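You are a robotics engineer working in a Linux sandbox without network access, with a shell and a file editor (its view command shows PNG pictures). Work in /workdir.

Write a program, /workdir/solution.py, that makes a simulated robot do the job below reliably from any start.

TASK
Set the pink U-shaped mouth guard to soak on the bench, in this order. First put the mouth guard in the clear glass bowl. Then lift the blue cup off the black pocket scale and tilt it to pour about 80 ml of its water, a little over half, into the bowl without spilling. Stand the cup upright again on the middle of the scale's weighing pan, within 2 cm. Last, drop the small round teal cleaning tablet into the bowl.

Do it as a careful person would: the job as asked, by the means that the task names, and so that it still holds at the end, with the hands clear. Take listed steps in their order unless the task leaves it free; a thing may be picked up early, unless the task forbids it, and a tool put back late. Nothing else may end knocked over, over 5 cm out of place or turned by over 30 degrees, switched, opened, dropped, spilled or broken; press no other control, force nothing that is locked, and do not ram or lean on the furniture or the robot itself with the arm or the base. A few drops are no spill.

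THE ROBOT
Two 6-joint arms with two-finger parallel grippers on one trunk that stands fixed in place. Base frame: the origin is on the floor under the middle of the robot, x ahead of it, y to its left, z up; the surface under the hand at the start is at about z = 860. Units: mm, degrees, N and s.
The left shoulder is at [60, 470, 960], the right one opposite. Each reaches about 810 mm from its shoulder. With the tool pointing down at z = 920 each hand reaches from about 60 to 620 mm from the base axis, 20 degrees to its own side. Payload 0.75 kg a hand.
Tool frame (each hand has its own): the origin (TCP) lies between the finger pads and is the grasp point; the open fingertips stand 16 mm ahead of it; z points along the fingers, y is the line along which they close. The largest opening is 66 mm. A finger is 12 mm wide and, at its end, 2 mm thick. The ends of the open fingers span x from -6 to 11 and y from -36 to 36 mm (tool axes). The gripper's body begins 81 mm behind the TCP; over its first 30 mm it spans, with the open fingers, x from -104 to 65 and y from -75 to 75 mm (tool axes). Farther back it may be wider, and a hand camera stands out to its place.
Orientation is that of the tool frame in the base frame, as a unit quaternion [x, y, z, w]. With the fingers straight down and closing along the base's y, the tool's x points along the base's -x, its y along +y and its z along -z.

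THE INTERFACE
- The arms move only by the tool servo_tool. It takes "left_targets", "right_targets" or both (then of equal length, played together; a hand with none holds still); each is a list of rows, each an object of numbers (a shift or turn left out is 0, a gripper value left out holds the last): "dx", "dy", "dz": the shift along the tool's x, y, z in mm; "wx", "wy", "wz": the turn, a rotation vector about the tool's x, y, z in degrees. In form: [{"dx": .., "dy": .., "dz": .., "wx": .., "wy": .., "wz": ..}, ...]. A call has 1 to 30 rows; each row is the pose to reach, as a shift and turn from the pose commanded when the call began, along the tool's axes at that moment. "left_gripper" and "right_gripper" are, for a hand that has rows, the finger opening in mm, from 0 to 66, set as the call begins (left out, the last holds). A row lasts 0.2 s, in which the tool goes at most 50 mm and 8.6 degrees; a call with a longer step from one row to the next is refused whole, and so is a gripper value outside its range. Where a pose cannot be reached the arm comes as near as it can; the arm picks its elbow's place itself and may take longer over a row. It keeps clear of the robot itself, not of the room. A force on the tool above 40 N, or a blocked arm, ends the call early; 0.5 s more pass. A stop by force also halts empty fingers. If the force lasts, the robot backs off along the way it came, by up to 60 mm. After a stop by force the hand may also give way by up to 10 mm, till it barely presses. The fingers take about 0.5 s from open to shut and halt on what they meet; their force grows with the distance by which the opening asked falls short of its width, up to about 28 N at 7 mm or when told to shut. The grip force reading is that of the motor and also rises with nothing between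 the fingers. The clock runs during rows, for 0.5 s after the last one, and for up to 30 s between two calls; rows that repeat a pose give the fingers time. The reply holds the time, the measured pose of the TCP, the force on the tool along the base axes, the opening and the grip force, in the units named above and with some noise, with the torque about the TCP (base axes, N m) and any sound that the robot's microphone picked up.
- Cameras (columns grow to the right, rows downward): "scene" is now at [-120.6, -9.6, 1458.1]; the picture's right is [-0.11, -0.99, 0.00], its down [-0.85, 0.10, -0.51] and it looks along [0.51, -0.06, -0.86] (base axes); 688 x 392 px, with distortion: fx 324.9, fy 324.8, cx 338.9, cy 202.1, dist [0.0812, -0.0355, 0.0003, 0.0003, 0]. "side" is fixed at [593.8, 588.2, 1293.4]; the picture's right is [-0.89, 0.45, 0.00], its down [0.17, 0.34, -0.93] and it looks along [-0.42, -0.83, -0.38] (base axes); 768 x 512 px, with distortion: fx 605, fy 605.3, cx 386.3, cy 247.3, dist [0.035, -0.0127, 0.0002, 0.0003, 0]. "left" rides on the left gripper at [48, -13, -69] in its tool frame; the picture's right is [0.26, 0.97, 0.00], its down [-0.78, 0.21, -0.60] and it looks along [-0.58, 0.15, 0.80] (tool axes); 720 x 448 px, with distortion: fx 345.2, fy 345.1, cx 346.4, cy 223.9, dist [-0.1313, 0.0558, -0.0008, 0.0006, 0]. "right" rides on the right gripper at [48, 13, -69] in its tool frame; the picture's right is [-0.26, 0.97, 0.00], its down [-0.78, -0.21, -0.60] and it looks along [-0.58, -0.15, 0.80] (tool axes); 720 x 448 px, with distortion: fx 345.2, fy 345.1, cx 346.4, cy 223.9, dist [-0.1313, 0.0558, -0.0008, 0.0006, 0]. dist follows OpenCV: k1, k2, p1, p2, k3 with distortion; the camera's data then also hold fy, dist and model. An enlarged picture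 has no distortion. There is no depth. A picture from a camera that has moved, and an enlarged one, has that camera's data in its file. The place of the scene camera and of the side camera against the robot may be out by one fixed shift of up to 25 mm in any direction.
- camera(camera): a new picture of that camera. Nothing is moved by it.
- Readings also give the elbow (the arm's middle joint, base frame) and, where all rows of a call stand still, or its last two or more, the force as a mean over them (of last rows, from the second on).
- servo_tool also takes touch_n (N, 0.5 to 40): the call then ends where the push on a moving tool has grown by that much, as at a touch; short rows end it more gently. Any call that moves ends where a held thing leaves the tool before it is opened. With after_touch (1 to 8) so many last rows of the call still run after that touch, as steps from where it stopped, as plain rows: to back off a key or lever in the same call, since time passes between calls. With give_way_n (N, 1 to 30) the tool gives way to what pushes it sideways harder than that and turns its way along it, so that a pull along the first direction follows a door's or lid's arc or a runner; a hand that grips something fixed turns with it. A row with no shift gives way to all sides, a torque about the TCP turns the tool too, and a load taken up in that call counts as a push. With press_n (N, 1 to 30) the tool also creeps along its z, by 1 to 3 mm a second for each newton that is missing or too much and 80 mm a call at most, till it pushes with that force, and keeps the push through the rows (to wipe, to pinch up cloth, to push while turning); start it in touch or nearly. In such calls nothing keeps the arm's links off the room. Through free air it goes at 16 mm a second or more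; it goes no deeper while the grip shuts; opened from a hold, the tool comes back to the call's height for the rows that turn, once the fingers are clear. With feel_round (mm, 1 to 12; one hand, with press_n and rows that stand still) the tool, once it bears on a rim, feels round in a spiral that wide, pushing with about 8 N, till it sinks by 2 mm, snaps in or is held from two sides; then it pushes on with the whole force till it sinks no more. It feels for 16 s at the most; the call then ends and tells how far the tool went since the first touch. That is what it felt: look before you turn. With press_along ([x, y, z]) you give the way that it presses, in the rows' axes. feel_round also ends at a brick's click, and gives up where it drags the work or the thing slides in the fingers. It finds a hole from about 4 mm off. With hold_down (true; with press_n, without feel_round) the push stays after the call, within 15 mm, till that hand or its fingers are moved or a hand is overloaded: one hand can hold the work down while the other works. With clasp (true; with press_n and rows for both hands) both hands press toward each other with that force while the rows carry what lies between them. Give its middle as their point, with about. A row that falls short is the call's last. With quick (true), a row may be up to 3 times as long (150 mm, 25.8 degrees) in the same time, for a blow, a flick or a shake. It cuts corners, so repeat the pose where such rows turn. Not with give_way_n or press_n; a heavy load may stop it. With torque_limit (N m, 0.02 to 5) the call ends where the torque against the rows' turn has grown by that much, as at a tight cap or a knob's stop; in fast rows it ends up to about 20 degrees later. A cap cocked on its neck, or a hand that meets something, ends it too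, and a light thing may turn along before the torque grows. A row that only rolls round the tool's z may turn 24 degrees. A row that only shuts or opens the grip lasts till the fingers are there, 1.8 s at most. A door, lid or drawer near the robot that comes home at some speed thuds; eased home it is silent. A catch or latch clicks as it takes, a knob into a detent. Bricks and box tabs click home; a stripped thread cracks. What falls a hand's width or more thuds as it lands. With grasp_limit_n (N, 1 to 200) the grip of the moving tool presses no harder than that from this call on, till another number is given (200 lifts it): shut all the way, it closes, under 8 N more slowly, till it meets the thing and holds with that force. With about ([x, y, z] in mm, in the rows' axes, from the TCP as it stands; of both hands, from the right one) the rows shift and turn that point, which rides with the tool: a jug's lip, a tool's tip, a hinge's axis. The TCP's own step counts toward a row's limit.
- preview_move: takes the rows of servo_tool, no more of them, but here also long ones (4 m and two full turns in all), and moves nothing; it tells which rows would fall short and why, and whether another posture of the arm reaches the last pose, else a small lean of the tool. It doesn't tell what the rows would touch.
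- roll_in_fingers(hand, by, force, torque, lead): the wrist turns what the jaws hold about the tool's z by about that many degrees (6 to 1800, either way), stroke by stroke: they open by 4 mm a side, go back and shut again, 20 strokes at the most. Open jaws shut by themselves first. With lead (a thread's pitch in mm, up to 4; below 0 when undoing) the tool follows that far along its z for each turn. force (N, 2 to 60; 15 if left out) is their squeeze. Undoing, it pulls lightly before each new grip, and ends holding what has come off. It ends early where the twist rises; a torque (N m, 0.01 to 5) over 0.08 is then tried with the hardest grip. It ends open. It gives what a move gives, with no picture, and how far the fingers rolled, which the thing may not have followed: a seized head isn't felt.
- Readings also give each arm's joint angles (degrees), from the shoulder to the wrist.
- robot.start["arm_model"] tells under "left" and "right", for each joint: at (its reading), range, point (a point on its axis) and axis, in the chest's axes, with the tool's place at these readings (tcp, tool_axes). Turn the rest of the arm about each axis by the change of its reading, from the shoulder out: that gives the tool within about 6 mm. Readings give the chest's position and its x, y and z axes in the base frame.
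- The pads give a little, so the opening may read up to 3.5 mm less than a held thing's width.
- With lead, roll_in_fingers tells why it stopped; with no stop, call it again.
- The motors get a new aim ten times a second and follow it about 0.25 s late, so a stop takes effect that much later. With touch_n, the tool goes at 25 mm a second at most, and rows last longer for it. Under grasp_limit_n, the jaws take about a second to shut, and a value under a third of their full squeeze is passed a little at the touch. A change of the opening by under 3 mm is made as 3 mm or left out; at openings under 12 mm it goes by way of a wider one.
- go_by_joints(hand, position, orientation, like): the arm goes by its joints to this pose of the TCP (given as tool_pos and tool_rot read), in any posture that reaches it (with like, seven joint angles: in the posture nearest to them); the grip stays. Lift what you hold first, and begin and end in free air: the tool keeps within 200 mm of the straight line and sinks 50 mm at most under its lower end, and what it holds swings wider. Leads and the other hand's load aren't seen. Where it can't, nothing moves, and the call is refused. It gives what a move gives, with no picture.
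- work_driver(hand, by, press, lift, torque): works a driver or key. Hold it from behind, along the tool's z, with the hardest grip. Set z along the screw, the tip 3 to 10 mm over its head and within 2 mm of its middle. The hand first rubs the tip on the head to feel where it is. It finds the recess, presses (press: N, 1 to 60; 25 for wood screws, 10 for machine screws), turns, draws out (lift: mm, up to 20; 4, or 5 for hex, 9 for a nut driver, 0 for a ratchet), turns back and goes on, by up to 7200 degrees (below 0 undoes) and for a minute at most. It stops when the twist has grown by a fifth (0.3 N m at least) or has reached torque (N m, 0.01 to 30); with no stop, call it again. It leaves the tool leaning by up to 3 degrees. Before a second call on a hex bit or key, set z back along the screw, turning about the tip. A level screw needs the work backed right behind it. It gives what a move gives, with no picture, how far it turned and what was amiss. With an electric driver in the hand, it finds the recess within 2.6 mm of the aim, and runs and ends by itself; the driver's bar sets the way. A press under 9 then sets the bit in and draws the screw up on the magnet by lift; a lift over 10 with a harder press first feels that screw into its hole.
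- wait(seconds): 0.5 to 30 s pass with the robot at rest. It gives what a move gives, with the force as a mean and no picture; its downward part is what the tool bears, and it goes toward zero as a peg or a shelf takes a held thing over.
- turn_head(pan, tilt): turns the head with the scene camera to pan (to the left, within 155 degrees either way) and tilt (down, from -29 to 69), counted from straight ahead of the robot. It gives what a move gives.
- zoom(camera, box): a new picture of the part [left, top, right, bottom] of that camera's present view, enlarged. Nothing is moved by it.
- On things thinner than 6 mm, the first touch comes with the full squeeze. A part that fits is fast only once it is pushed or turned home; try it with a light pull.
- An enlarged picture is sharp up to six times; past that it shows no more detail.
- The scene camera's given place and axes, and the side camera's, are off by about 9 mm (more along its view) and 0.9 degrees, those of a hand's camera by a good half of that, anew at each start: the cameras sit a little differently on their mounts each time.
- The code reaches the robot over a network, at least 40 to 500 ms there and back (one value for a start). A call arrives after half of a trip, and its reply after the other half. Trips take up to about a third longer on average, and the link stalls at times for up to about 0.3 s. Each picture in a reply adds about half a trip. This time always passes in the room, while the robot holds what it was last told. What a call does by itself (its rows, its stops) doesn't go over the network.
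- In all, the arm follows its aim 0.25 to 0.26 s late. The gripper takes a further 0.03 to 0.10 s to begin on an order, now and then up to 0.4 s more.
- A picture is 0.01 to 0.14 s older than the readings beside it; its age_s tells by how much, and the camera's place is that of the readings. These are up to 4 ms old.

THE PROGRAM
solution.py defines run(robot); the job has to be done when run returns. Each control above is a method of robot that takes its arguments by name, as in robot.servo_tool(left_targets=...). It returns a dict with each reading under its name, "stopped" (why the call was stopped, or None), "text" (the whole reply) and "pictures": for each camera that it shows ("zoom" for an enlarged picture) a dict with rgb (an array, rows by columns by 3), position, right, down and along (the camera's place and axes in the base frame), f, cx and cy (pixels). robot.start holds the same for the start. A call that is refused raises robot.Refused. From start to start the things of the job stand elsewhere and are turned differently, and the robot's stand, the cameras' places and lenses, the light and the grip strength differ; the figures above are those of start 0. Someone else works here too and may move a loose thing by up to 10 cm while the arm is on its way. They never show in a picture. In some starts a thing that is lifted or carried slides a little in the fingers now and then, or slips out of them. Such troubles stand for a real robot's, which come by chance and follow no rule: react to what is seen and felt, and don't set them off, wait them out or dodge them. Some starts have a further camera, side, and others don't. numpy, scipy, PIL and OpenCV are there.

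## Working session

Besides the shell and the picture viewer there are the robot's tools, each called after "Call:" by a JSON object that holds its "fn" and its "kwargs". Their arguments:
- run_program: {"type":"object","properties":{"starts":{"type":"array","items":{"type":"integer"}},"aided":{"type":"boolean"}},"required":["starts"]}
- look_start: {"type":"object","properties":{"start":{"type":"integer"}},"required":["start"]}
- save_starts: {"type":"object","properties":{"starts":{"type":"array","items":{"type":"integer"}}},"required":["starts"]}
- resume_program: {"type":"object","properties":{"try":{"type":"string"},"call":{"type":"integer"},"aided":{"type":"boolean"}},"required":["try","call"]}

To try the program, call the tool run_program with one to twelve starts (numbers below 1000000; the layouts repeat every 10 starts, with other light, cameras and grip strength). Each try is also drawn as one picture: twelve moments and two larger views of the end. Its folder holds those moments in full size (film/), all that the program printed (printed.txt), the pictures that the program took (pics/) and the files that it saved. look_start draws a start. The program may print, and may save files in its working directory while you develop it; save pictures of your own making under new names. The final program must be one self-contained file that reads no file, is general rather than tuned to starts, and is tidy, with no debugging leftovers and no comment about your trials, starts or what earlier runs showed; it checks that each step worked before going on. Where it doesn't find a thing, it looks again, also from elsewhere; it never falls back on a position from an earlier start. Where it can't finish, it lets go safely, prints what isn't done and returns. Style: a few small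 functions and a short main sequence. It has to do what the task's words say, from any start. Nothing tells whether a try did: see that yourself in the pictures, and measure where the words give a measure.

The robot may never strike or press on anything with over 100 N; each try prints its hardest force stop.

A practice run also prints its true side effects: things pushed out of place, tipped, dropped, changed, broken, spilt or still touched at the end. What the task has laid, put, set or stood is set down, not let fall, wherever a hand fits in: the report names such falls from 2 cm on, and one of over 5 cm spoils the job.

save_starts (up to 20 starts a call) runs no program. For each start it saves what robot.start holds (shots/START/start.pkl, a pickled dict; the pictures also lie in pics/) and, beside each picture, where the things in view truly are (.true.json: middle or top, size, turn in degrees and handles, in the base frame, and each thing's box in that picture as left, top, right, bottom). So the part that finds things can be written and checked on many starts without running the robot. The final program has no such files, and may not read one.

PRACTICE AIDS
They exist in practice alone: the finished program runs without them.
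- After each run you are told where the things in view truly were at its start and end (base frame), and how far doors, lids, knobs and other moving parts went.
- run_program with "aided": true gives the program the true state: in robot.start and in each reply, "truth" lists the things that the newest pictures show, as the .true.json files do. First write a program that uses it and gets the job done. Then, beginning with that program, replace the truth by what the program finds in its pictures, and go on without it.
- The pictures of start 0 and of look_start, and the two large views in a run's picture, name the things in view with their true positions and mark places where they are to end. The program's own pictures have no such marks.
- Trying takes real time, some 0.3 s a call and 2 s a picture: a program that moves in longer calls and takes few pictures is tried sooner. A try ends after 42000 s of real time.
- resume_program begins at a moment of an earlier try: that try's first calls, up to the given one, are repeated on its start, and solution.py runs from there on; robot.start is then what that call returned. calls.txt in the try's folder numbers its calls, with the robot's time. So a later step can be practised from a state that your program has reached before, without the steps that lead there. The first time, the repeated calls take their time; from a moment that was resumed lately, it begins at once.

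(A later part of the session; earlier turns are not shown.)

Call:
{"fn": "run_program", "kwargs": {"starts": [1080,1081,1082,1083,1084,1085,1086,1087,1088,1089]}}

```text
start 1080: the program ran to its end; ended at 191 s after 174 calls; force stops 0; side effects: none; picture: runs/078_start1080/film.png
truly, at the start (base frame, mm): mouth guard middle [326.0, -323.0, 865.0], turned 149.0 degrees; glass blending bowl middle [308.0, -86.0, 885.0], turned 104.0 degrees; rinse cup middle [423.0, 125.0, 927.0], turned -95.0 degrees; pocket scale pan top [423.0, 125.0, 879.0], turned -95.0 degrees; cleaning tablet middle [454.0, -318.0, 864.0], turned 163.0 degrees; distilled water bottle cap middle [621.0, 429.0, 1021.0], turned -95.0 degrees; battery test button middle [541.0, -334.0, 883.0], slid to -0.0 (shut 0.0, open 3.0); distilled water bottle middle [621.0, 429.0, 943.0], turned -95.0 degrees; tare button middle [357.0, 97.0, 879.0], slid to -0.0 (shut 0.0, open 3.0); battery tester middle [575.0, -315.0, 877.0], turned -95.0 degrees; sunday morning lid middle [518.0, -426.0, 884.0], turned to -0.0 degrees (shut 0.0, open 110.0); silver ring middle [586.0, 351.0, 867.0], turned -95.0 degrees; bronzer compact lid middle [580.0, -30.0, 872.0], turned to -0.0 degrees (shut 0.0, open 120.0); monday morning lid middle [515.0, -453.0, 884.0], turned to -0.0 degrees (shut 0.0, open 110.0); bronzer compact middle [580.0, -30.0, 864.0], turned -95.0 degrees; pocket scale middle [404.0, 127.0, 869.0], turned -95.0 degrees
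truly, at the end (base frame, mm): mouth guard middle [306.0, -78.0, 878.0], turned -113.0 degrees; glass blending bowl middle [309.0, -86.0, 885.0], turned 104.0 degrees; rinse cup middle [420.0, 123.0, 927.0], turned -95.0 degrees; pocket scale pan top [423.0, 125.0, 879.0], turned -95.0 degrees; cleaning tablet middle [313.0, -86.0, 869.0], turned 112.0 degrees; tuesday morning lid middle [513.0, -479.0, 884.0], turned to -0.0 degrees (shut 0.0, open 110.0); wednesday morning lid middle [511.0, -505.0, 884.0], turned to -0.0 degrees (shut 0.0, open 110.0); monday morning lid middle [515.0, -453.0, 884.0], turned to -0.0 degrees (shut 0.0, open 110.0); thursday morning lid middle [508.0, -532.0, 884.0], turned to -0.0 degrees (shut 0.0, open 110.0); sunday morning lid middle [518.0, -426.0, 884.0], turned to -0.0 degrees (shut 0.0, open 110.0); friday morning lid middle [506.0, -558.0, 884.0], turned to -0.0 degrees (shut 0.0, open 110.0); distilled water bottle cap middle [621.0, 429.0, 1021.0], turned -95.0 degrees; saturday morning lid middle [504.0, -584.0, 884.0], turned to -0.0 degrees (shut 0.0, open 110.0); morning pill organizer middle [513.0, -506.0, 871.0], turned -95.0 degrees; battery test button middle [541.0, -334.0, 883.0], slid to -0.0 (shut 0.0, open 3.0); distilled water bottle middle [621.0, 429.0, 943.0], turned -95.0 degrees
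truly, parts that move: battery test button slides from 0 (shut) to 3 (open) mm: -0 at the start, -0 to -0 on the way, -0 at the end; tare button slides from 0 (shut) to 3 (open) mm: -0 at the start, -0 to -0 on the way, -0 at the end; sunday morning lid turns from 0 (shut) to 110 (open) degrees: -0 at the start, -0 to -0 on the way, -0 at the end; bronzer compact lid turns from 0 (shut) to 120 (open) degrees: -0 at the start, -0 to -0 on the way, -0 at the end; monday morning lid turns from 0 (shut) to 110 (open) degrees: -0 at the start, -0 to -0 on the way, -0 at the end; tuesday morning lid turns from 0 (shut) to 110 (open) degrees: -0 at the start, -0 to -0 on the way, -0 at the end; wednesday morning lid turns from 0 (shut) to 110 (open) degrees: -0 at the start, -0 to -0 on the way, -0 at the end; thursday morning lid turns from 0 (shut) to 110 (open) degrees: -0 at the start, -0 to -0 on the way, -0 at the end
Poured 82 g; the cup stands 4 mm off the middle.
Done.

start 1081: the program ran to its end; ended at 260 s after 174 calls; force stops 0; side effects: none; picture: runs/078_start1081/film.png
truly, at the start (base frame, mm): mouth guard middle [395.0, -142.0, 865.0], turned 158.0 degrees; glass blending bowl middle [491.0, 72.0, 885.0], turned 76.0 degrees; rinse cup middle [478.0, 217.0, 927.0], turned -94.0 degrees; pocket scale pan top [478.0, 217.0, 879.0], turned -94.0 degrees; cleaning tablet middle [492.0, -259.0, 864.0], turned 76.0 degrees; tare button middle [412.0, 187.0, 879.0], slid to -0.0 (shut 0.0, open 3.0); pocket scale middle [458.0, 218.0, 869.0], turned -94.0 degrees; battery test button middle [605.0, -240.0, 883.0], slid to -0.0 (shut 0.0, open 3.0); lipstick cap middle [645.0, 165.0, 910.0], turned -94.0 degrees
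truly, at the end (base frame, mm): mouth guard middle [480.0, 69.0, 878.0], turned 135.0 degrees; glass blending bowl middle [491.0, 72.0, 885.0], turned 76.0 degrees; rinse cup middle [475.0, 215.0, 927.0], turned -94.0 degrees; pocket scale pan top [478.0, 217.0, 879.0], turned -94.0 degrees; cleaning tablet middle [506.0, 80.0, 869.0], turned 13.0 degrees; saturday morning lid middle [572.0, -490.0, 884.0], turned to -0.0 degrees (shut 0.0, open 110.0); friday morning lid middle [574.0, -464.0, 884.0], turned to -0.0 degrees (shut 0.0, open 110.0); thursday morning lid middle [576.0, -438.0, 884.0], turned to -0.0 degrees (shut 0.0, open 110.0); wednesday morning lid middle [577.0, -411.0, 884.0], turned to -0.0 degrees (shut 0.0, open 110.0); tuesday morning lid middle [579.0, -385.0, 884.0], turned to -0.0 degrees (shut 0.0, open 110.0); distilled water bottle cap middle [670.0, 524.0, 1021.0], turned -94.0 degrees; morning pill organizer middle [580.0, -412.0, 871.0], turned -94.0 degrees; monday morning lid middle [581.0, -359.0, 884.0], turned to -0.0 degrees (shut 0.0, open 110.0); vitamin tablet middle [570.0, -561.0, 867.0], turned -94.0 degrees; tare button middle [412.0, 187.0, 879.0], slid to -0.0 (shut 0.0, open 3.0); vitamin tablet middle [569.0, -589.0, 867.0], turned -94.0 degrees
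truly, parts that move: tare button slides from 0 (shut) to 3 (open) mm: -0 at the start, -0 to -0 on the way, -0 at the end; battery test button slides from 0 (shut) to 3 (open) mm: -0 at the start, -0 to -0 on the way, -0 at the end; saturday morning lid turns from 0 (shut) to 110 (open) degrees: -0 at the start, -0 to -0 on the way, -0 at the end; friday morning lid turns from 0 (shut) to 110 (open) degrees: -0 at the start, -0 to -0 on the way, -0 at the end; thursday morning lid turns from 0 (shut) to 110 (open) degrees: -0 at the start, -0 to -0 on the way, -0 at the end; wednesday morning lid turns from 0 (shut) to 110 (open) degrees: -0 at the start, -0 to -0 on the way, -0 at the end; tuesday morning lid turns from 0 (shut) to 110 (open) degrees: -0 at the start, -0 to -0 on the way, -0 at the end; monday morning lid turns from 0 (shut) to 110 (open) degrees: -0 at the start, -0 to -0 on the way, -0 at the end
Poured 84 g; the cup stands 2 mm off the middle.
Done.

start 1082: the program ran to its end; ended at 191 s after 176 calls; force stops 0; side effects: none; picture: runs/078_start1082/film.png
truly, at the start (base frame, mm): mouth guard middle [246.0, -172.0, 865.0], turned -150.0 degrees; glass blending bowl middle [393.0, -142.0, 885.0], turned 46.0 degrees; rinse cup middle [376.0, 159.0, 927.0], turned -90.0 degrees; pocket scale pan top [376.0, 159.0, 879.0], turned -90.0 degrees; cleaning tablet middle [316.0, -249.0, 864.0], turned -151.0 degrees; tare button middle [312.0, 125.0, 879.0], slid to -0.0 (shut 0.0, open 3.0); pocket scale middle [356.0, 159.0, 869.0], turned -90.0 degrees; lipstick cap middle [546.0, 117.0, 910.0], turned -90.0 degrees; lipstick middle [546.0, 117.0, 893.0], turned -90.0 degrees; bronzer compact lid middle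 [546.0, 17.0, 872.0], turned to -0.0 degrees (shut 0.0, open 120.0); bronzer compact middle [546.0, 17.0, 864.0], turned -90.0 degrees; battery test button middle [531.0, -289.0, 883.0], slid to -0.0 (shut 0.0, open 3.0); sunday morning lid middle [515.0, -383.0, 884.0], turned to -0.0 degrees (shut 0.0, open 110.0); monday morning lid middle [515.0, -409.0, 884.0], turned to -0.0 degrees (shut 0.0, open 110.0); battery tester middle [564.0, -268.0, 877.0], turned -90.0 degrees; battery contact spring middle [593.0, -242.0, 887.0], slid to -0.0 (shut 0.0, open 3.0)
truly, at the end (base frame, mm): mouth guard middle [408.0, -166.0, 884.0], turned 28.0 degrees; glass blending bowl middle [396.0, -141.0, 885.0], turned 47.0 degrees; rinse cup middle [375.0, 160.0, 927.0], turned -92.0 degrees; pocket scale pan top [376.0, 159.0, 879.0], turned -90.0 degrees; cleaning tablet middle [403.0, -140.0, 869.0], turned 123.0 degrees; distilled water bottle cap middle [549.0, 477.0, 1021.0], turned -90.0 degrees; distilled water bottle middle [549.0, 477.0, 943.0], turned -90.0 degrees; wednesday morning lid middle [515.0, -462.0, 884.0], turned to -0.0 degrees (shut 0.0, open 110.0); thursday morning lid middle [515.0, -489.0, 884.0], turned to -0.0 degrees (shut 0.0, open 110.0); tuesday morning lid middle [515.0, -436.0, 884.0], turned to -0.0 degrees (shut 0.0, open 110.0); friday morning lid middle [514.0, -515.0, 884.0], turned to -0.0 degrees (shut 0.0, open 110.0); monday morning lid middle [515.0, -409.0, 884.0], turned to -0.0 degrees (shut 0.0, open 110.0); saturday morning lid middle [514.0, -541.0, 884.0], turned to -0.0 degrees (shut 0.0, open 110.0); sunday morning lid middle [515.0, -383.0, 884.0], turned to -0.0 degrees (shut 0.0, open 110.0); morning pill organizer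 middle [517.0, -462.0, 871.0], turned -90.0 degrees; silver ring middle [520.0, 398.0, 867.0], turned -90.0 degrees
truly, parts that move: tare button slides from 0 (shut) to 3 (open) mm: -0 at the start, -0 to -0 on the way, -0 at the end; bronzer compact lid turns from 0 (shut) to 120 (open) degrees: -0 at the start, -0 to -0 on the way, -0 at the end; battery test button slides from 0 (shut) to 3 (open) mm: -0 at the start, -0 to -0 on the way, -0 at the end; sunday morning lid turns from 0 (shut) to 110 (open) degrees: -0 at the start, -0 to -0 on the way, -0 at the end; monday morning lid turns from 0 (shut) to 110 (open) degrees: -0 at the start, -0 to -0 on the way, -0 at the end; battery contact spring slides from 0 (shut) to 3 (open) mm: -0 at the start, -0 to -0 on the way, -0 at the end; wednesday morning lid turns from 0 (shut) to 110 (open) degrees: -0 at the start, -0 to -0 on the way, -0 at the end; thursday morning lid turns from 0 (shut) to 110 (open) degrees: -0 at the start, -0 to -0 on the way, -0 at the end
Poured 85 g; the cup stands 3 mm off the middle.
Done.

start 1083: the program ran to its end; ended at 224 s after 176 calls; force stops 0; side effects: none; picture: runs/078_start1083/film.png
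truly, at the start (base frame, mm): mouth guard middle [353.0, -203.0, 865.0], turned 67.0 degrees; glass blending bowl middle [356.0, -58.0, 885.0], turned -16.0 degrees; rinse cup middle [373.0, 105.0, 927.0], turned -90.0 degrees; pocket scale pan top [373.0, 105.0, 879.0], turned -90.0 degrees; cleaning tablet middle [325.0, -291.0, 864.0], turned 6.0 degrees; tare button middle [309.0, 71.0, 879.0], slid to -0.0 (shut 0.0, open 3.0); pocket scale middle [353.0, 105.0, 869.0], turned -90.0 degrees; lipstick cap middle [543.0, 66.0, 910.0], turned -90.0 degrees; lipstick middle [543.0, 66.0, 893.0], turned -90.0 degrees; battery test button middle [531.0, -341.0, 883.0], slid to -0.0 (shut 0.0, open 3.0); bronzer compact lid middle [543.0, -34.0, 872.0], turned to -0.0 degrees (shut 0.0, open 120.0); bronzer compact middle [543.0, -34.0, 864.0], turned -90.0 degrees; battery tester middle [563.0, -319.0, 877.0], turned -90.0 degrees; battery contact spring middle [592.0, -293.0, 887.0], slid to -0.0 (shut 0.0, open 3.0); sunday morning lid middle [516.0, -435.0, 884.0], turned to -0.0 degrees (shut 0.0, open 110.0); bangle middle [532.0, 284.0, 867.0], turned -90.0 degrees
truly, at the end (base frame, mm): mouth guard middle [338.0, -63.0, 876.0], turned 108.0 degrees; glass blending bowl middle [354.0, -60.0, 885.0], turned -18.0 degrees; rinse cup middle [372.0, 110.0, 927.0], turned -88.0 degrees; pocket scale pan top [373.0, 105.0, 879.0], turned -90.0 degrees; cleaning tablet middle [367.0, -67.0, 873.0], turned -63.0 degrees; distilled water bottle cap middle [542.0, 426.0, 1021.0], turned -90.0 degrees; distilled water bottle middle [542.0, 426.0, 943.0], turned -90.0 degrees; monday morning lid middle [516.0, -462.0, 884.0], turned to -0.0 degrees (shut 0.0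, open 110.0); tuesday morning lid middle [516.0, -488.0, 884.0], turned to -0.0 degrees (shut 0.0, open 110.0); sunday morning lid middle [516.0, -435.0, 884.0], turned to -0.0 degrees (shut 0.0, open 110.0); wednesday morning lid middle [516.0, -514.0, 884.0], turned to -0.0 degrees (shut 0.0, open 110.0); thursday morning lid middle [516.0, -541.0, 884.0], turned to -0.0 degrees (shut 0.0, open 110.0); friday morning lid middle [516.0, -567.0, 884.0], turned to -0.0 degrees (shut 0.0, open 110.0); morning pill organizer middle [518.0, -514.0, 871.0], turned -90.0 degrees; saturday morning lid middle [516.0, -594.0, 884.0], turned to -0.0 degrees (shut 0.0, open 110.0); press-on nail strip middle [532.0, 536.0, 866.0], turned -90.0 degrees
truly, parts that move: tare button slides from 0 (shut) to 3 (open) mm: -0 at the start, -0 to -0 on the way, -0 at the end; battery test button slides from 0 (shut) to 3 (open) mm: -0 at the start, -0 to -0 on the way, -0 at the end; bronzer compact lid turns from 0 (shut) to 120 (open) degrees: -0 at the start, -0 to -0 on the way, -0 at the end; battery contact spring slides from 0 (shut) to 3 (open) mm: -0 at the start, -0 to -0 on the way, -0 at the end; sunday morning lid turns from 0 (shut) to 110 (open) degrees: -0 at the start, -0 to -0 on the way, -0 at the end; monday morning lid turns from 0 (shut) to 110 (open) degrees: -0 at the start, -0 to -0 on the way, -0 at the end; tuesday morning lid turns from 0 (shut) to 110 (open) degrees: -0 at the start, -0 to -0 on the way, -0 at the end; wednesday morning lid turns from 0 (shut) to 110 (open) degrees: -0 at the start, -0 to -0 on the way, -0 at the end
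Poured 79 g; the cup stands 3 mm off the middle.
Done.

start 1084: the program ran to its end; ended at 207 s after 180 calls; force stops 0; side effects: none; picture: runs/078_start1084/film.png
truly, at the start (base frame, mm): mouth guard middle [385.0, -194.0, 865.0], turned -48.0 degrees; glass blending bowl middle [456.0, 90.0, 885.0], turned -173.0 degrees; rinse cup middle [419.0, 290.0, 927.0], turned -92.0 degrees; pocket scale pan top [419.0, 290.0, 879.0], turned -92.0 degrees; cleaning tablet middle [399.0, -87.0, 864.0], turned 52.0 degrees; tare button middle [354.0, 258.0, 879.0], slid to -0.0 (shut 0.0, open 3.0); pocket scale middle [399.0, 290.0, 869.0], turned -92.0 degrees; lipstick cap middle [587.0, 243.0, 910.0], turned -92.0 degrees; battery test button middle [558.0, -164.0, 883.0], slid to -0.0 (shut 0.0, open 3.0); lipstick middle [587.0, 243.0, 893.0], turned -92.0 degrees; bronzer compact lid middle [583.0, 143.0, 872.0], turned to -0.0 degrees (shut 0.0, open 120.0); bronzer compact middle [583.0, 143.0, 864.0], turned -92.0 degrees; sunday morning lid middle [539.0, -257.0, 884.0], turned to -0.0 degrees (shut 0.0, open 110.0); battery tester middle [591.0, -143.0, 877.0], turned -92.0 degrees; monday morning lid middle [538.0, -283.0, 884.0], turned to -0.0 degrees (shut 0.0, open 110.0); tuesday morning lid middle [537.0, -309.0, 884.0], turned to -0.0 degrees (shut 0.0, open 110.0)
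truly, at the end (base frame, mm): mouth guard middle [445.0, 82.0, 877.0], turned 139.0 degrees; glass blending bowl middle [456.0, 90.0, 885.0], turned -173.0 degrees; rinse cup middle [419.0, 290.0, 927.0], turned -92.0 degrees; pocket scale pan top [419.0, 290.0, 879.0], turned -92.0 degrees; cleaning tablet middle [473.0, 103.0, 869.0], turned -29.0 degrees; tare button middle [354.0, 258.0, 879.0], slid to -0.0 (shut 0.0, open 3.0); pocket scale middle [399.0, 290.0, 869.0], turned -92.0 degrees; distilled water bottle cap middle [602.0, 602.0, 1021.0], turned -92.0 degrees; saturday morning lid middle [532.0, -415.0, 884.0], turned to -0.0 degrees (shut 0.0, open 110.0); friday morning lid middle [534.0, -388.0, 884.0], turned to -0.0 degrees (shut 0.0, open 110.0); vitamin tablet middle [533.0, -486.0, 867.0], turned -92.0 degrees; vitamin tablet middle [532.0, -514.0, 867.0], turned -92.0 degrees; thursday morning lid middle [535.0, -362.0, 884.0], turned to -0.0 degrees (shut 0.0, open 110.0); vitamin tablet middle [531.0, -542.0, 867.0], turned -92.0 degrees; tablet dish middle [546.0, -516.0, 868.0], turned -92.0 degrees; wednesday morning lid middle [536.0, -336.0, 884.0], turned to -0.0 degrees (shut 0.0, open 110.0)
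truly, parts that move: tare button slides from 0 (shut) to 3 (open) mm: -0 at the start, -0 to -0 on the way, -0 at the end; battery test button slides from 0 (shut) to 3 (open) mm: -0 at the start, -0 to -0 on the way, -0 at the end; bronzer compact lid turns from 0 (shut) to 120 (open) degrees: -0 at the start, -0 to -0 on the way, -0 at the end; sunday morning lid turns from 0 (shut) to 110 (open) degrees: -0 at the start, -0 to -0 on the way, -0 at the end; monday morning lid turns from 0 (shut) to 110 (open) degrees: -0 at the start, -0 to -0 on the way, -0 at the end; tuesday morning lid turns from 0 (shut) to 110 (open) degrees: -0 at the start, -0 to -0 on the way, -0 at the end; saturday morning lid turns from 0 (shut) to 110 (open) degrees: -0 at the start, -0 to -0 on the way, -0 at the end; friday morning lid turns from 0 (shut) to 110 (open) degrees: -0 at the start, -0 to -0 on the way, -0 at the end
Poured 80 g; the cup stands 1 mm off the middle.
Done.

start 1085: the program ran to its end; ended at 200 s after 176 calls; force stops 0; side effects: none; picture: runs/078_start1085/film.png
truly, at the start (base frame, mm): mouth guard middle [341.0, -278.0, 865.0], turned -142.0 degrees; glass blending bowl middle [389.0, -14.0, 885.0], turned -135.0 degrees; rinse cup middle [390.0, 165.0, 927.0], turned -86.0 degrees; pocket scale pan top [390.0, 165.0, 879.0], turned -86.0 degrees; cleaning tablet middle [468.0, -180.0, 864.0], turned -39.0 degrees; tare button middle [329.0, 127.0, 879.0], slid to -0.0 (shut 0.0, open 3.0); pocket scale middle [370.0, 164.0, 869.0], turned -86.0 degrees; lipstick cap middle [563.0, 136.0, 910.0], turned -86.0 degrees; battery test button middle [576.0, -271.0, 883.0], slid to -0.0 (shut 0.0, open 3.0); lipstick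 middle [563.0, 136.0, 893.0], turned -86.0 degrees; sunday morning lid middle [566.0, -366.0, 884.0], turned to -0.0 degrees (shut 0.0, open 110.0); battery tester middle [606.0, -247.0, 877.0], turned -86.0 degrees; bronzer compact lid middle [569.0, 36.0, 872.0], turned to -0.0 degrees (shut 0.0, open 120.0); battery contact spring middle [634.0, -219.0, 887.0], slid to -0.0 (shut 0.0, open 3.0); bronzer compact middle [569.0, 36.0, 864.0], turned -86.0 degrees; monday morning lid middle [568.0, -392.0, 884.0], turned to -0.0 degrees (shut 0.0, open 110.0)
truly, at the end (base frame, mm): mouth guard middle [403.0, -2.0, 877.0], turned 97.0 degrees; glass blending bowl middle [389.0, -14.0, 885.0], turned -135.0 degrees; rinse cup middle [388.0, 169.0, 927.0], turned -88.0 degrees; pocket scale pan top [390.0, 165.0, 879.0], turned -86.0 degrees; cleaning tablet middle [390.0, -12.0, 869.0], turned -109.0 degrees; distilled water bottle cap middle [540.0, 495.0, 1021.0], turned -86.0 degrees; distilled water bottle middle [540.0, 495.0, 943.0], turned -86.0 degrees; silver ring middle [517.0, 414.0, 867.0], turned -86.0 degrees; gold ring middle [547.0, 415.0, 866.0], turned -86.0 degrees; wednesday morning lid middle [571.0, -445.0, 884.0], turned to -0.0 degrees (shut 0.0, open 110.0); thursday morning lid middle [573.0, -471.0, 884.0], turned to -0.0 degrees (shut 0.0, open 110.0); tuesday morning lid middle [569.0, -418.0, 884.0], turned to -0.0 degrees (shut 0.0, open 110.0); friday morning lid middle [574.0, -497.0, 884.0], turned to -0.0 degrees (shut 0.0, open 110.0); jewelry dish middle [538.0, 375.0, 868.0], turned -86.0 degrees; monday morning lid middle [568.0, -392.0, 884.0], turned to -0.0 degrees (shut 0.0, open 110.0); press-on nail strip middle [523.0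, 604.0, 866.0], turned -86.0 degrees
truly, parts that move: tare button slides from 0 (shut) to 3 (open) mm: -0 at the start, -0 to -0 on the way, -0 at the end; battery test button slides from 0 (shut) to 3 (open) mm: -0 at the start, -0 to -0 on the way, -0 at the end; sunday morning lid turns from 0 (shut) to 110 (open) degrees: -0 at the start, -0 to -0 on the way, -0 at the end; bronzer compact lid turns from 0 (shut) to 120 (open) degrees: -0 at the start, -0 to -0 on the way, -0 at the end; battery contact spring slides from 0 (shut) to 3 (open) mm: -0 at the start, -0 to -0 on the way, -0 at the end; monday morning lid turns from 0 (shut) to 110 (open) degrees: -0 at the start, -0 to -0 on the way, -0 at the end; wednesday morning lid turns from 0 (shut) to 110 (open) degrees: -0 at the start, -0 to -0 on the way, -0 at the end; thursday morning lid turns from 0 (shut) to 110 (open) degrees: -0 at the start, -0 to -0 on the way, -0 at the end
Poured 80 g; the cup stands 5 mm off the middle.
Done.

start 1086: the program ran to its end; ended at 209 s after 174 calls; force stops 0; side effects: none; picture: runs/078_start1086/film.png
truly, at the start (base frame, mm): mouth guard middle [333.0, -307.0, 865.0], turned -123.0 degrees; glass blending bowl middle [375.0, -131.0, 885.0], turned -86.0 degrees; rinse cup middle [440.0, 82.0, 927.0], turned -96.0 degrees; pocket scale pan top [440.0, 82.0, 879.0], turned -96.0 degrees; cleaning tablet middle [478.0, -225.0, 864.0], turned -27.0 degrees; tare button middle [372.0, 55.0, 879.0], slid to -0.0 (shut 0.0, open 3.0); pocket scale middle [420.0, 84.0, 869.0], turned -96.0 degrees; battery test button middle [552.0, -378.0, 883.0], slid to -0.0 (shut 0.0, open 3.0); sunday morning lid middle [527.0, -470.0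, 884.0], turned to -0.0 degrees (shut 0.0, open 110.0); battery tester middle [586.0, -360.0, 877.0], turned -96.0 degrees; lipstick cap middle [605.0, 25.0, 910.0], turned -96.0 degrees; monday morning lid middle [524.0, -496.0, 884.0], turned to -0.0 degrees (shut 0.0, open 110.0); battery contact spring middle [617.0, -337.0, 887.0], slid to -0.0 (shut 0.0, open 3.0); tuesday morning lid middle [522.0, -522.0, 884.0], turned to -0.0 degrees (shut 0.0, open 110.0); lipstick middle [605.0, 25.0, 893.0], turned -96.0 degrees; wednesday morning lid middle [519.0, -549.0, 884.0], turned to -0.0 degrees (shut 0.0, open 110.0)
truly, at the end (base frame, mm): mouth guard middle [366.0, -121.0, 876.0], turned -113.0 degrees; glass blending bowl middle [375.0, -131.0, 885.0], turned -86.0 degrees; rinse cup middle [440.0, 83.0, 927.0], turned -97.0 degrees; pocket scale pan top [439.0, 82.0, 879.0], turned -96.0 degrees; cleaning tablet middle [386.0, -139.0, 874.0], turned -113.0 degrees; monday morning lid middle [524.0, -496.0, 884.0], turned to -0.0 degrees (shut 0.0, open 110.0); sunday morning lid middle [527.0, -470.0, 884.0], turned to -0.0 degrees (shut 0.0, open 110.0); tuesday morning lid middle [522.0, -522.0, 884.0], turned to -0.0 degrees (shut 0.0, open 110.0); wednesday morning lid middle [519.0, -549.0, 884.0], turned to -0.0 degrees (shut 0.0, open 110.0); thursday morning lid middle [516.0, -575.0, 884.0], turned to -0.0 degrees (shut 0.0, open 110.0); friday morning lid middle [514.0, -601.0, 884.0], turned to -0.0 degrees (shut 0.0, open 110.0); morning pill organizer middle [521.0, -549.0, 871.0], turned -96.0 degrees; distilled water bottle cap middle [641.0, 384.0, 1021.0], turned -96.0 degrees; saturday morning lid middle [511.0, -628.0, 884.0], turned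 to -0.0 degrees (shut 0.0, open 110.0); battery test button middle [552.0, -378.0, 883.0], slid to -0.0 (shut 0.0, open 3.0); distilled water bottle middle [641.0, 384.0, 943.0], turned -96.0 degrees
truly, parts that move: tare button slides from 0 (shut) to 3 (open) mm: -0 at the start, -0 to -0 on the way, -0 at the end; battery test button slides from 0 (shut) to 3 (open) mm: -0 at the start, -0 to -0 on the way, -0 at the end; sunday morning lid turns from 0 (shut) to 110 (open) degrees: -0 at the start, -0 to -0 on the way, -0 at the end; monday morning lid turns from 0 (shut) to 110 (open) degrees: -0 at the start, -0 to -0 on the way, -0 at the end; battery contact spring slides from 0 (shut) to 3 (open) mm: -0 at the start, -0 to -0 on the way, -0 at the end; tuesday morning lid turns from 0 (shut) to 110 (open) degrees: -0 at the start, -0 to -0 on the way, -0 at the end; wednesday morning lid turns from 0 (shut) to 110 (open) degrees: -0 at the start, -0 to -0 on the way, -0 at the end; thursday morning lid turns from 0 (shut) to 110 (open) degrees: -0 at the start, -0 to -0 on the way, -0 at the end
Poured 85 g; the cup stands 0 mm off the middle.
Done.

start 1087: the program ran to its end; ended at 266 s after 220 calls; force stops 0; side effects: none; picture: runs/078_start1087/film.png
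truly, at the start (base frame, mm): mouth guard middle [314.0, -203.0, 865.0], turned -169.0 degrees; glass blending bowl middle [450.0, -112.0, 885.0], turned 129.0 degrees; rinse cup middle [420.0, 127.0, 927.0], turned -85.0 degrees; pocket scale pan top [420.0, 127.0, 879.0], turned -85.0 degrees; cleaning tablet middle [425.0, -250.0, 864.0], turned 18.0 degrees; tare button middle [358.0, 88.0, 879.0], slid to -0.0 (shut 0.0, open 3.0); pocket scale middle [400.0, 125.0, 869.0], turned -85.0 degrees; battery test button middle [612.0, -306.0, 883.0], slid to -0.0 (shut 0.0, open 3.0); lipstick cap middle [592.0, 101.0, 910.0], turned -85.0 degrees; sunday morning lid middle [604.0, -401.0, 884.0], turned to -0.0 degrees (shut 0.0, open 110.0); lipstick middle [592.0, 101.0, 893.0], turned -85.0 degrees; battery tester middle [643.0, -282.0, 877.0], turned -85.0 degrees; monday morning lid middle [606.0, -427.0, 884.0], turned to -0.0 degrees (shut 0.0, open 110.0); bronzer compact lid middle [600.0, 1.0, 872.0], turned to -0.0 degrees (shut 0.0, open 120.0); tuesday morning lid middle [609.0, -453.0, 884.0], turned to -0.0 degrees (shut 0.0, open 110.0); bronzer compact middle [600.0, 1.0, 864.0], turned -85.0 degrees
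truly, at the end (base frame, mm): mouth guard middle [452.0, -122.0, 877.0], turned 44.0 degrees; glass blending bowl middle [449.0, -113.0, 885.0], turned 130.0 degrees; rinse cup middle [416.0, 125.0, 927.0], turned -94.0 degrees; pocket scale pan top [420.0, 127.0, 879.0], turned -85.0 degrees; cleaning tablet middle [451.0, -115.0, 869.0], turned -64.0 degrees; distilled water bottle cap middle [564.0, 459.0, 1021.0], turned -85.0 degrees; distilled water bottle middle [564.0, 459.0, 943.0], turned -85.0 degrees; silver ring middle [542.0, 377.0, 867.0], turned -85.0 degrees; press-on nail strip middle [545.0, 568.0, 866.0], turned -85.0 degrees; gold ring middle [572.0, 380.0, 866.0], turned -85.0 degrees; nail polish cap middle [557.0, 670.0, 913.0], turned -85.0 degrees; jewelry dish middle [563.0, 339.0, 868.0], turned -85.0 degrees; tuesday morning lid middle [609.0, -453.0, 884.0], turned to -0.0 degrees (shut 0.0, open 110.0); monday morning lid middle [606.0, -427.0, 884.0], turned to -0.0 degrees (shut 0.0, open 110.0); wednesday morning lid middle [611.0, -480.0, 884.0], turned to -0.0 degrees (shut 0.0, open 110.0); sunday morning lid middle [604.0, -401.0, 884.0], turned to -0.0 degrees (shut 0.0, open 110.0)
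truly, parts that move: tare button slides from 0 (shut) to 3 (open) mm: -0 at the start, -0 to -0 on the way, -0 at the end; battery test button slides from 0 (shut) to 3 (open) mm: -0 at the start, -0 to -0 on the way, -0 at the end; sunday morning lid turns from 0 (shut) to 110 (open) degrees: -0 at the start, -0 to -0 on the way, -0 at the end; monday morning lid turns from 0 (shut) to 110 (open) degrees: -0 at the start, -0 to -0 on the way, -0 at the end; bronzer compact lid turns from 0 (shut) to 120 (open) degrees: -0 at the start, -0 to -0 on the way, -0 at the end; tuesday morning lid turns from 0 (shut) to 110 (open) degrees: -0 at the start, -0 to -0 on the way, -0 at the end; wednesday morning lid turns from 0 (shut) to 110 (open) degrees: -0 at the start, -0 to -0 on the way, -0 at the end; thursday morning lid turns from 0 (shut) to 110 (open) degrees: -0 at the start, -0 to -0 on the way, -0 at the end
Trouble in pouring the water and standing the cup back: the cup has slid down in the fingers.
Poured 82 g; the cup stands 4 mm off the middle.
Done.

start 1088: the program ran to its end; ended at 213 s after 176 calls; force stops 0; side effects: none; picture: runs/078_start1088/film.png
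truly, at the start (base frame, mm): mouth guard middle [281.0, -207.0, 865.0], turned 0.0 degrees; glass blending bowl middle [417.0, -36.0, 885.0], turned 127.0 degrees; rinse cup middle [444.0, 135.0, 927.0], turned -96.0 degrees; pocket scale pan top [444.0, 135.0, 879.0], turned -96.0 degrees; cleaning tablet middle [441.0, -192.0, 864.0], turned -107.0 degrees; tare button middle [377.0, 108.0, 879.0], slid to -0.0 (shut 0.0, open 3.0); pocket scale middle [424.0, 137.0, 869.0], turned -96.0 degrees; battery test button middle [557.0, -325.0, 883.0], slid to -0.0 (shut 0.0, open 3.0); lipstick cap middle [609.0, 79.0, 910.0], turned -96.0 degrees; battery tester middle [591.0, -307.0, 877.0], turned -96.0 degrees; lipstick middle [609.0, 79.0, 893.0], turned -96.0 degrees; sunday morning lid middle [532.0, -417.0, 884.0], turned to -0.0 degrees (shut 0.0, open 110.0); bronzer compact lid middle [599.0, -21.0, 872.0], turned to -0.0 degrees (shut 0.0, open 120.0); bronzer compact middle [599.0, -21.0, 864.0], turned -96.0 degrees; monday morning lid middle [529.0, -443.0, 884.0], turned to -0.0 degrees (shut 0.0, open 110.0); tuesday morning lid middle [527.0, -470.0, 884.0], turned to -0.0 degrees (shut 0.0, open 110.0)
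truly, at the end (base frame, mm): mouth guard middle [418.0, -34.0, 876.0], turned -142.0 degrees; glass blending bowl middle [417.0, -36.0, 885.0], turned 127.0 degrees; rinse cup middle [444.0, 137.0, 927.0], turned -96.0 degrees; pocket scale pan top [444.0, 135.0, 879.0], turned -96.0 degrees; cleaning tablet middle [419.0, -39.0, 869.0], turned 178.0 degrees; wednesday morning lid middle [524.0, -496.0, 884.0], turned to -0.0 degrees (shut 0.0, open 110.0); tuesday morning lid middle [527.0, -470.0, 884.0], turned to -0.0 degrees (shut 0.0, open 110.0); thursday morning lid middle [522.0, -522.0, 884.0], turned to -0.0 degrees (shut 0.0, open 110.0); monday morning lid middle [529.0, -443.0, 884.0], turned to -0.0 degrees (shut 0.0, open 110.0); friday morning lid middle [519.0, -548.0, 884.0], turned to -0.0 degrees (shut 0.0, open 110.0); sunday morning lid middle [532.0, -417.0, 884.0], turned to -0.0 degrees (shut 0.0, open 110.0); saturday morning lid middle [516.0, -575.0, 884.0], turned to -0.0 degrees (shut 0.0, open 110.0); morning pill organizer middle [527.0, -496.0, 871.0], turned -96.0 degrees; distilled water bottle cap middle [645.0, 437.0, 1021.0], turned -96.0 degrees; battery test button middle [557.0, -325.0, 883.0], slid to -0.0 (shut 0.0, open 3.0); vitamin tablet middle [510.0, -673.0, 867.0], turned -96.0 degrees
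truly, parts that move: tare button slides from 0 (shut) to 3 (open) mm: -0 at the start, -0 to -0 on the way, -0 at the end; battery test button slides from 0 (shut) to 3 (open) mm: -0 at the start, -0 to -0 on the way, -0 at the end; sunday morning lid turns from 0 (shut) to 110 (open) degrees: -0 at the start, -0 to -0 on the way, -0 at the end; bronzer compact lid turns from 0 (shut) to 120 (open) degrees: -0 at the start, -0 to -0 on the way, -0 at the end; monday morning lid turns from 0 (shut) to 110 (open) degrees: -0 at the start, -0 to -0 on the way, -0 at the end; tuesday morning lid turns from 0 (shut) to 110 (open) degrees: -0 at the start, -0 to -0 on the way, -0 at the end; wednesday morning lid turns from 0 (shut) to 110 (open) degrees: -0 at the start, -0 to -0 on the way, -0 at the end; thursday morning lid turns from 0 (shut) to 110 (open) degrees: -0 at the start, -0 to -0 on the way, -0 at the end
Poured 75 g; the cup stands 2 mm off the middle.
Done.

start 1089: the program ran to its end; ended at 210 s after 176 calls; force stops 0; side effects: none; picture: runs/078_start1089/film.png
truly, at the start (base frame, mm): mouth guard middle [334.0, -33.0, 865.0], turned 71.0 degrees; glass blending bowl middle [516.0, -41.0, 885.0], turned 119.0 degrees; rinse cup middle [398.0, 219.0, 927.0], turned -85.0 degrees; pocket scale pan top [398.0, 219.0, 879.0], turned -85.0 degrees; cleaning tablet middle [399.0, -223.0, 864.0], turned -132.0 degrees; tare button middle [337.0, 180.0, 879.0], slid to -0.0 (shut 0.0, open 3.0); pocket scale middle [378.0, 217.0, 869.0], turned -85.0 degrees; lipstick cap middle [570.0, 193.0, 910.0], turned -85.0 degrees; lipstick middle [570.0, 193.0, 893.0], turned -85.0 degrees; bronzer compact lid middle [578.0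, 93.0, 872.0], turned to -0.0 degrees (shut 0.0, open 120.0); bronzer compact middle [578.0, 93.0, 864.0], turned -85.0 degrees; battery test button middle [591.0, -214.0, 883.0], slid to -0.0 (shut 0.0, open 3.0); sunday morning lid middle [583.0, -309.0, 884.0], turned to -0.0 degrees (shut 0.0, open 110.0); battery tester middle [621.0, -189.0, 877.0], turned -85.0 degrees; monday morning lid middle [586.0, -335.0, 884.0], turned to -0.0 degrees (shut 0.0, open 110.0)
truly, at the end (base frame, mm): mouth guard middle [505.0, -41.0, 875.0], turned 156.0 degrees; glass blending bowl middle [516.0, -41.0, 885.0], turned 119.0 degrees; rinse cup middle [399.0, 222.0, 927.0], turned -90.0 degrees; pocket scale pan top [398.0, 219.0, 879.0], turned -85.0 degrees; cleaning tablet middle [547.0, -34.0, 872.0], turned 74.0 degrees; distilled water bottle cap middle [541.0, 552.0, 1021.0], turned -85.0 degrees; distilled water bottle middle [541.0, 552.0, 943.0], turned -85.0 degrees; silver ring middle [520.0, 470.0, 867.0], turned -85.0 degrees; jewelry dish middle [541.0, 431.0, 868.0], turned -85.0 degrees; gold ring middle [550.0, 472.0, 866.0], turned -85.0 degrees; bangle middle [543.0, 409.0, 867.0], turned -85.0 degrees; pocket scale middle [378.0, 217.0, 869.0], turned -85.0 degrees; friday morning lid middle [594.0, -440.0, 884.0], turned to -0.0 degrees (shut 0.0, open 110.0); saturday morning lid middle [596.0, -466.0, 884.0], turned to -0.0 degrees (shut 0.0, open 110.0); thursday morning lid middle [592.0, -414.0, 884.0], turned to -0.0 degrees (shut 0.0, open 110.0); tare button middle [337.0, 180.0, 879.0], slid to -0.0 (shut 0.0, open 3.0)
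truly, parts that move: tare button slides from 0 (shut) to 3 (open) mm: -0 at the start, -0 to -0 on the way, -0 at the end; bronzer compact lid turns from 0 (shut) to 120 (open) degrees: -0 at the start, -0 to -0 on the way, -0 at the end; battery test button slides from 0 (shut) to 3 (open) mm: -0 at the start, -0 to -0 on the way, -0 at the end; sunday morning lid turns from 0 (shut) to 110 (open) degrees: -0 at the start, -0 to -0 on the way, -0 at the end; monday morning lid turns from 0 (shut) to 110 (open) degrees: -0 at the start, -0 to -0 on the way, -0 at the end; friday morning lid turns from 0 (shut) to 110 (open) degrees: -0 at the start, -0 to -0 on the way, -0 at the end; saturday morning lid turns from 0 (shut) to 110 (open) degrees: -0 at the start, -0 to -0 on the way, -0 at the end; thursday morning lid turns from 0 (shut) to 110 (open) degrees: -0 at the start, -0 to -0 on the way, -0 at the end
Poured 77 g; the cup stands 4 mm off the middle.
Done.
```

```bash
cd /workdir/runs && python3 ../dev/wet2.py 078_start108? ; cat ../dev/wet2.py | head -60; ls 078_start1082 078_start1082/film
```

```text
# wet2.py dirs... : top-down difference round the bowl from the first and last wide zoom
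import sys,glob,json; sys.path.insert(0,'/workdir')
import cv2, numpy as np
from solution import *
def V(f):
    j=json.load(open(f[:-4]+'.json')); j['rgb']=cv2.imread(f)[...,::-1]; return View(j)
ims=[]
for d in sys.argv[1:]:
    import re; m=re.search(r"TRY='(\w+)'",open(d+'/solution.py').read())
    fs=(sorted(glob.glob(m[1]+'/pics/*_zoom.png'))[:1] if m else [])+sorted(glob.glob(d+'/pics/*_zoom.png'))
    if len(fs)<2: print('no pics',d); continue
    J=[json.load(open(f[:-4]+'.json')) for f in fs]
    W=[f for f,j in zip(fs,J) if abs(j['f']/J[0]['f']-1)<0.01 and np.allclose(j['along'],J[0]['along'],atol=0.02)]
    v0,v1=V(W[0]),V(W[-1])
    try: o=see_bowl(v1,WORK_AREA,300)
    except Trouble: continue
    a,b=np.meshgrid(np.linspace(170,-170,340),np.linspace(130,-170,300)); P=o+np.stack([b,a,0*a],-1)
    i0,i1=[np.nan_to_num(sample(cv2.GaussianBlur(v.rgb,(0,0),0.7),v.pixels(P))) for v in (v0,v1)]
    r=np.log((i1.mean(2)+5)/(i0.mean(2)+5)); r-=np.median(r)
    m=(np.hypot(a,b-8)>66)&(i0.mean(2)>0.8*np.median(i0.mean(2)))&(b<100)&(b>-140)&(abs(a)<130); dark=np.clip(-cv2.GaussianBlur(r,(0,0),1.5)-0.02,0,0.2)*m
    im=np.uint8(np.repeat(np.clip(200+r*1000,0,255)[...,None],3,2)).copy()
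    cv2.putText(im,'%s %.0f %s'%(d[:4]+d[9:],dark.sum(),open(d+'/printed.txt').read().split(';')[0][-4:]),(5,20),0,0.6,(0,0,255),2); ims.append(im)
while len(ims)%5: ims.append(ims[0]*0)
cv2.imwrite('/tmp/m.png',np.vstack([np.hstack(ims[i:i+5]) for i in range(0,len(ims),5)]))
078_start1082:
calls.txt
film
film.png
pics
printed.txt
solution.py

078_start1082/film:
00_0s.png
01_14s.png
02_27s.png
03_48s.png
04_65s.png
05_76s.png
06_95s.png
07_106s.png
08_130s.png
09_154s.png
10_171s.png
11_191s.png
```

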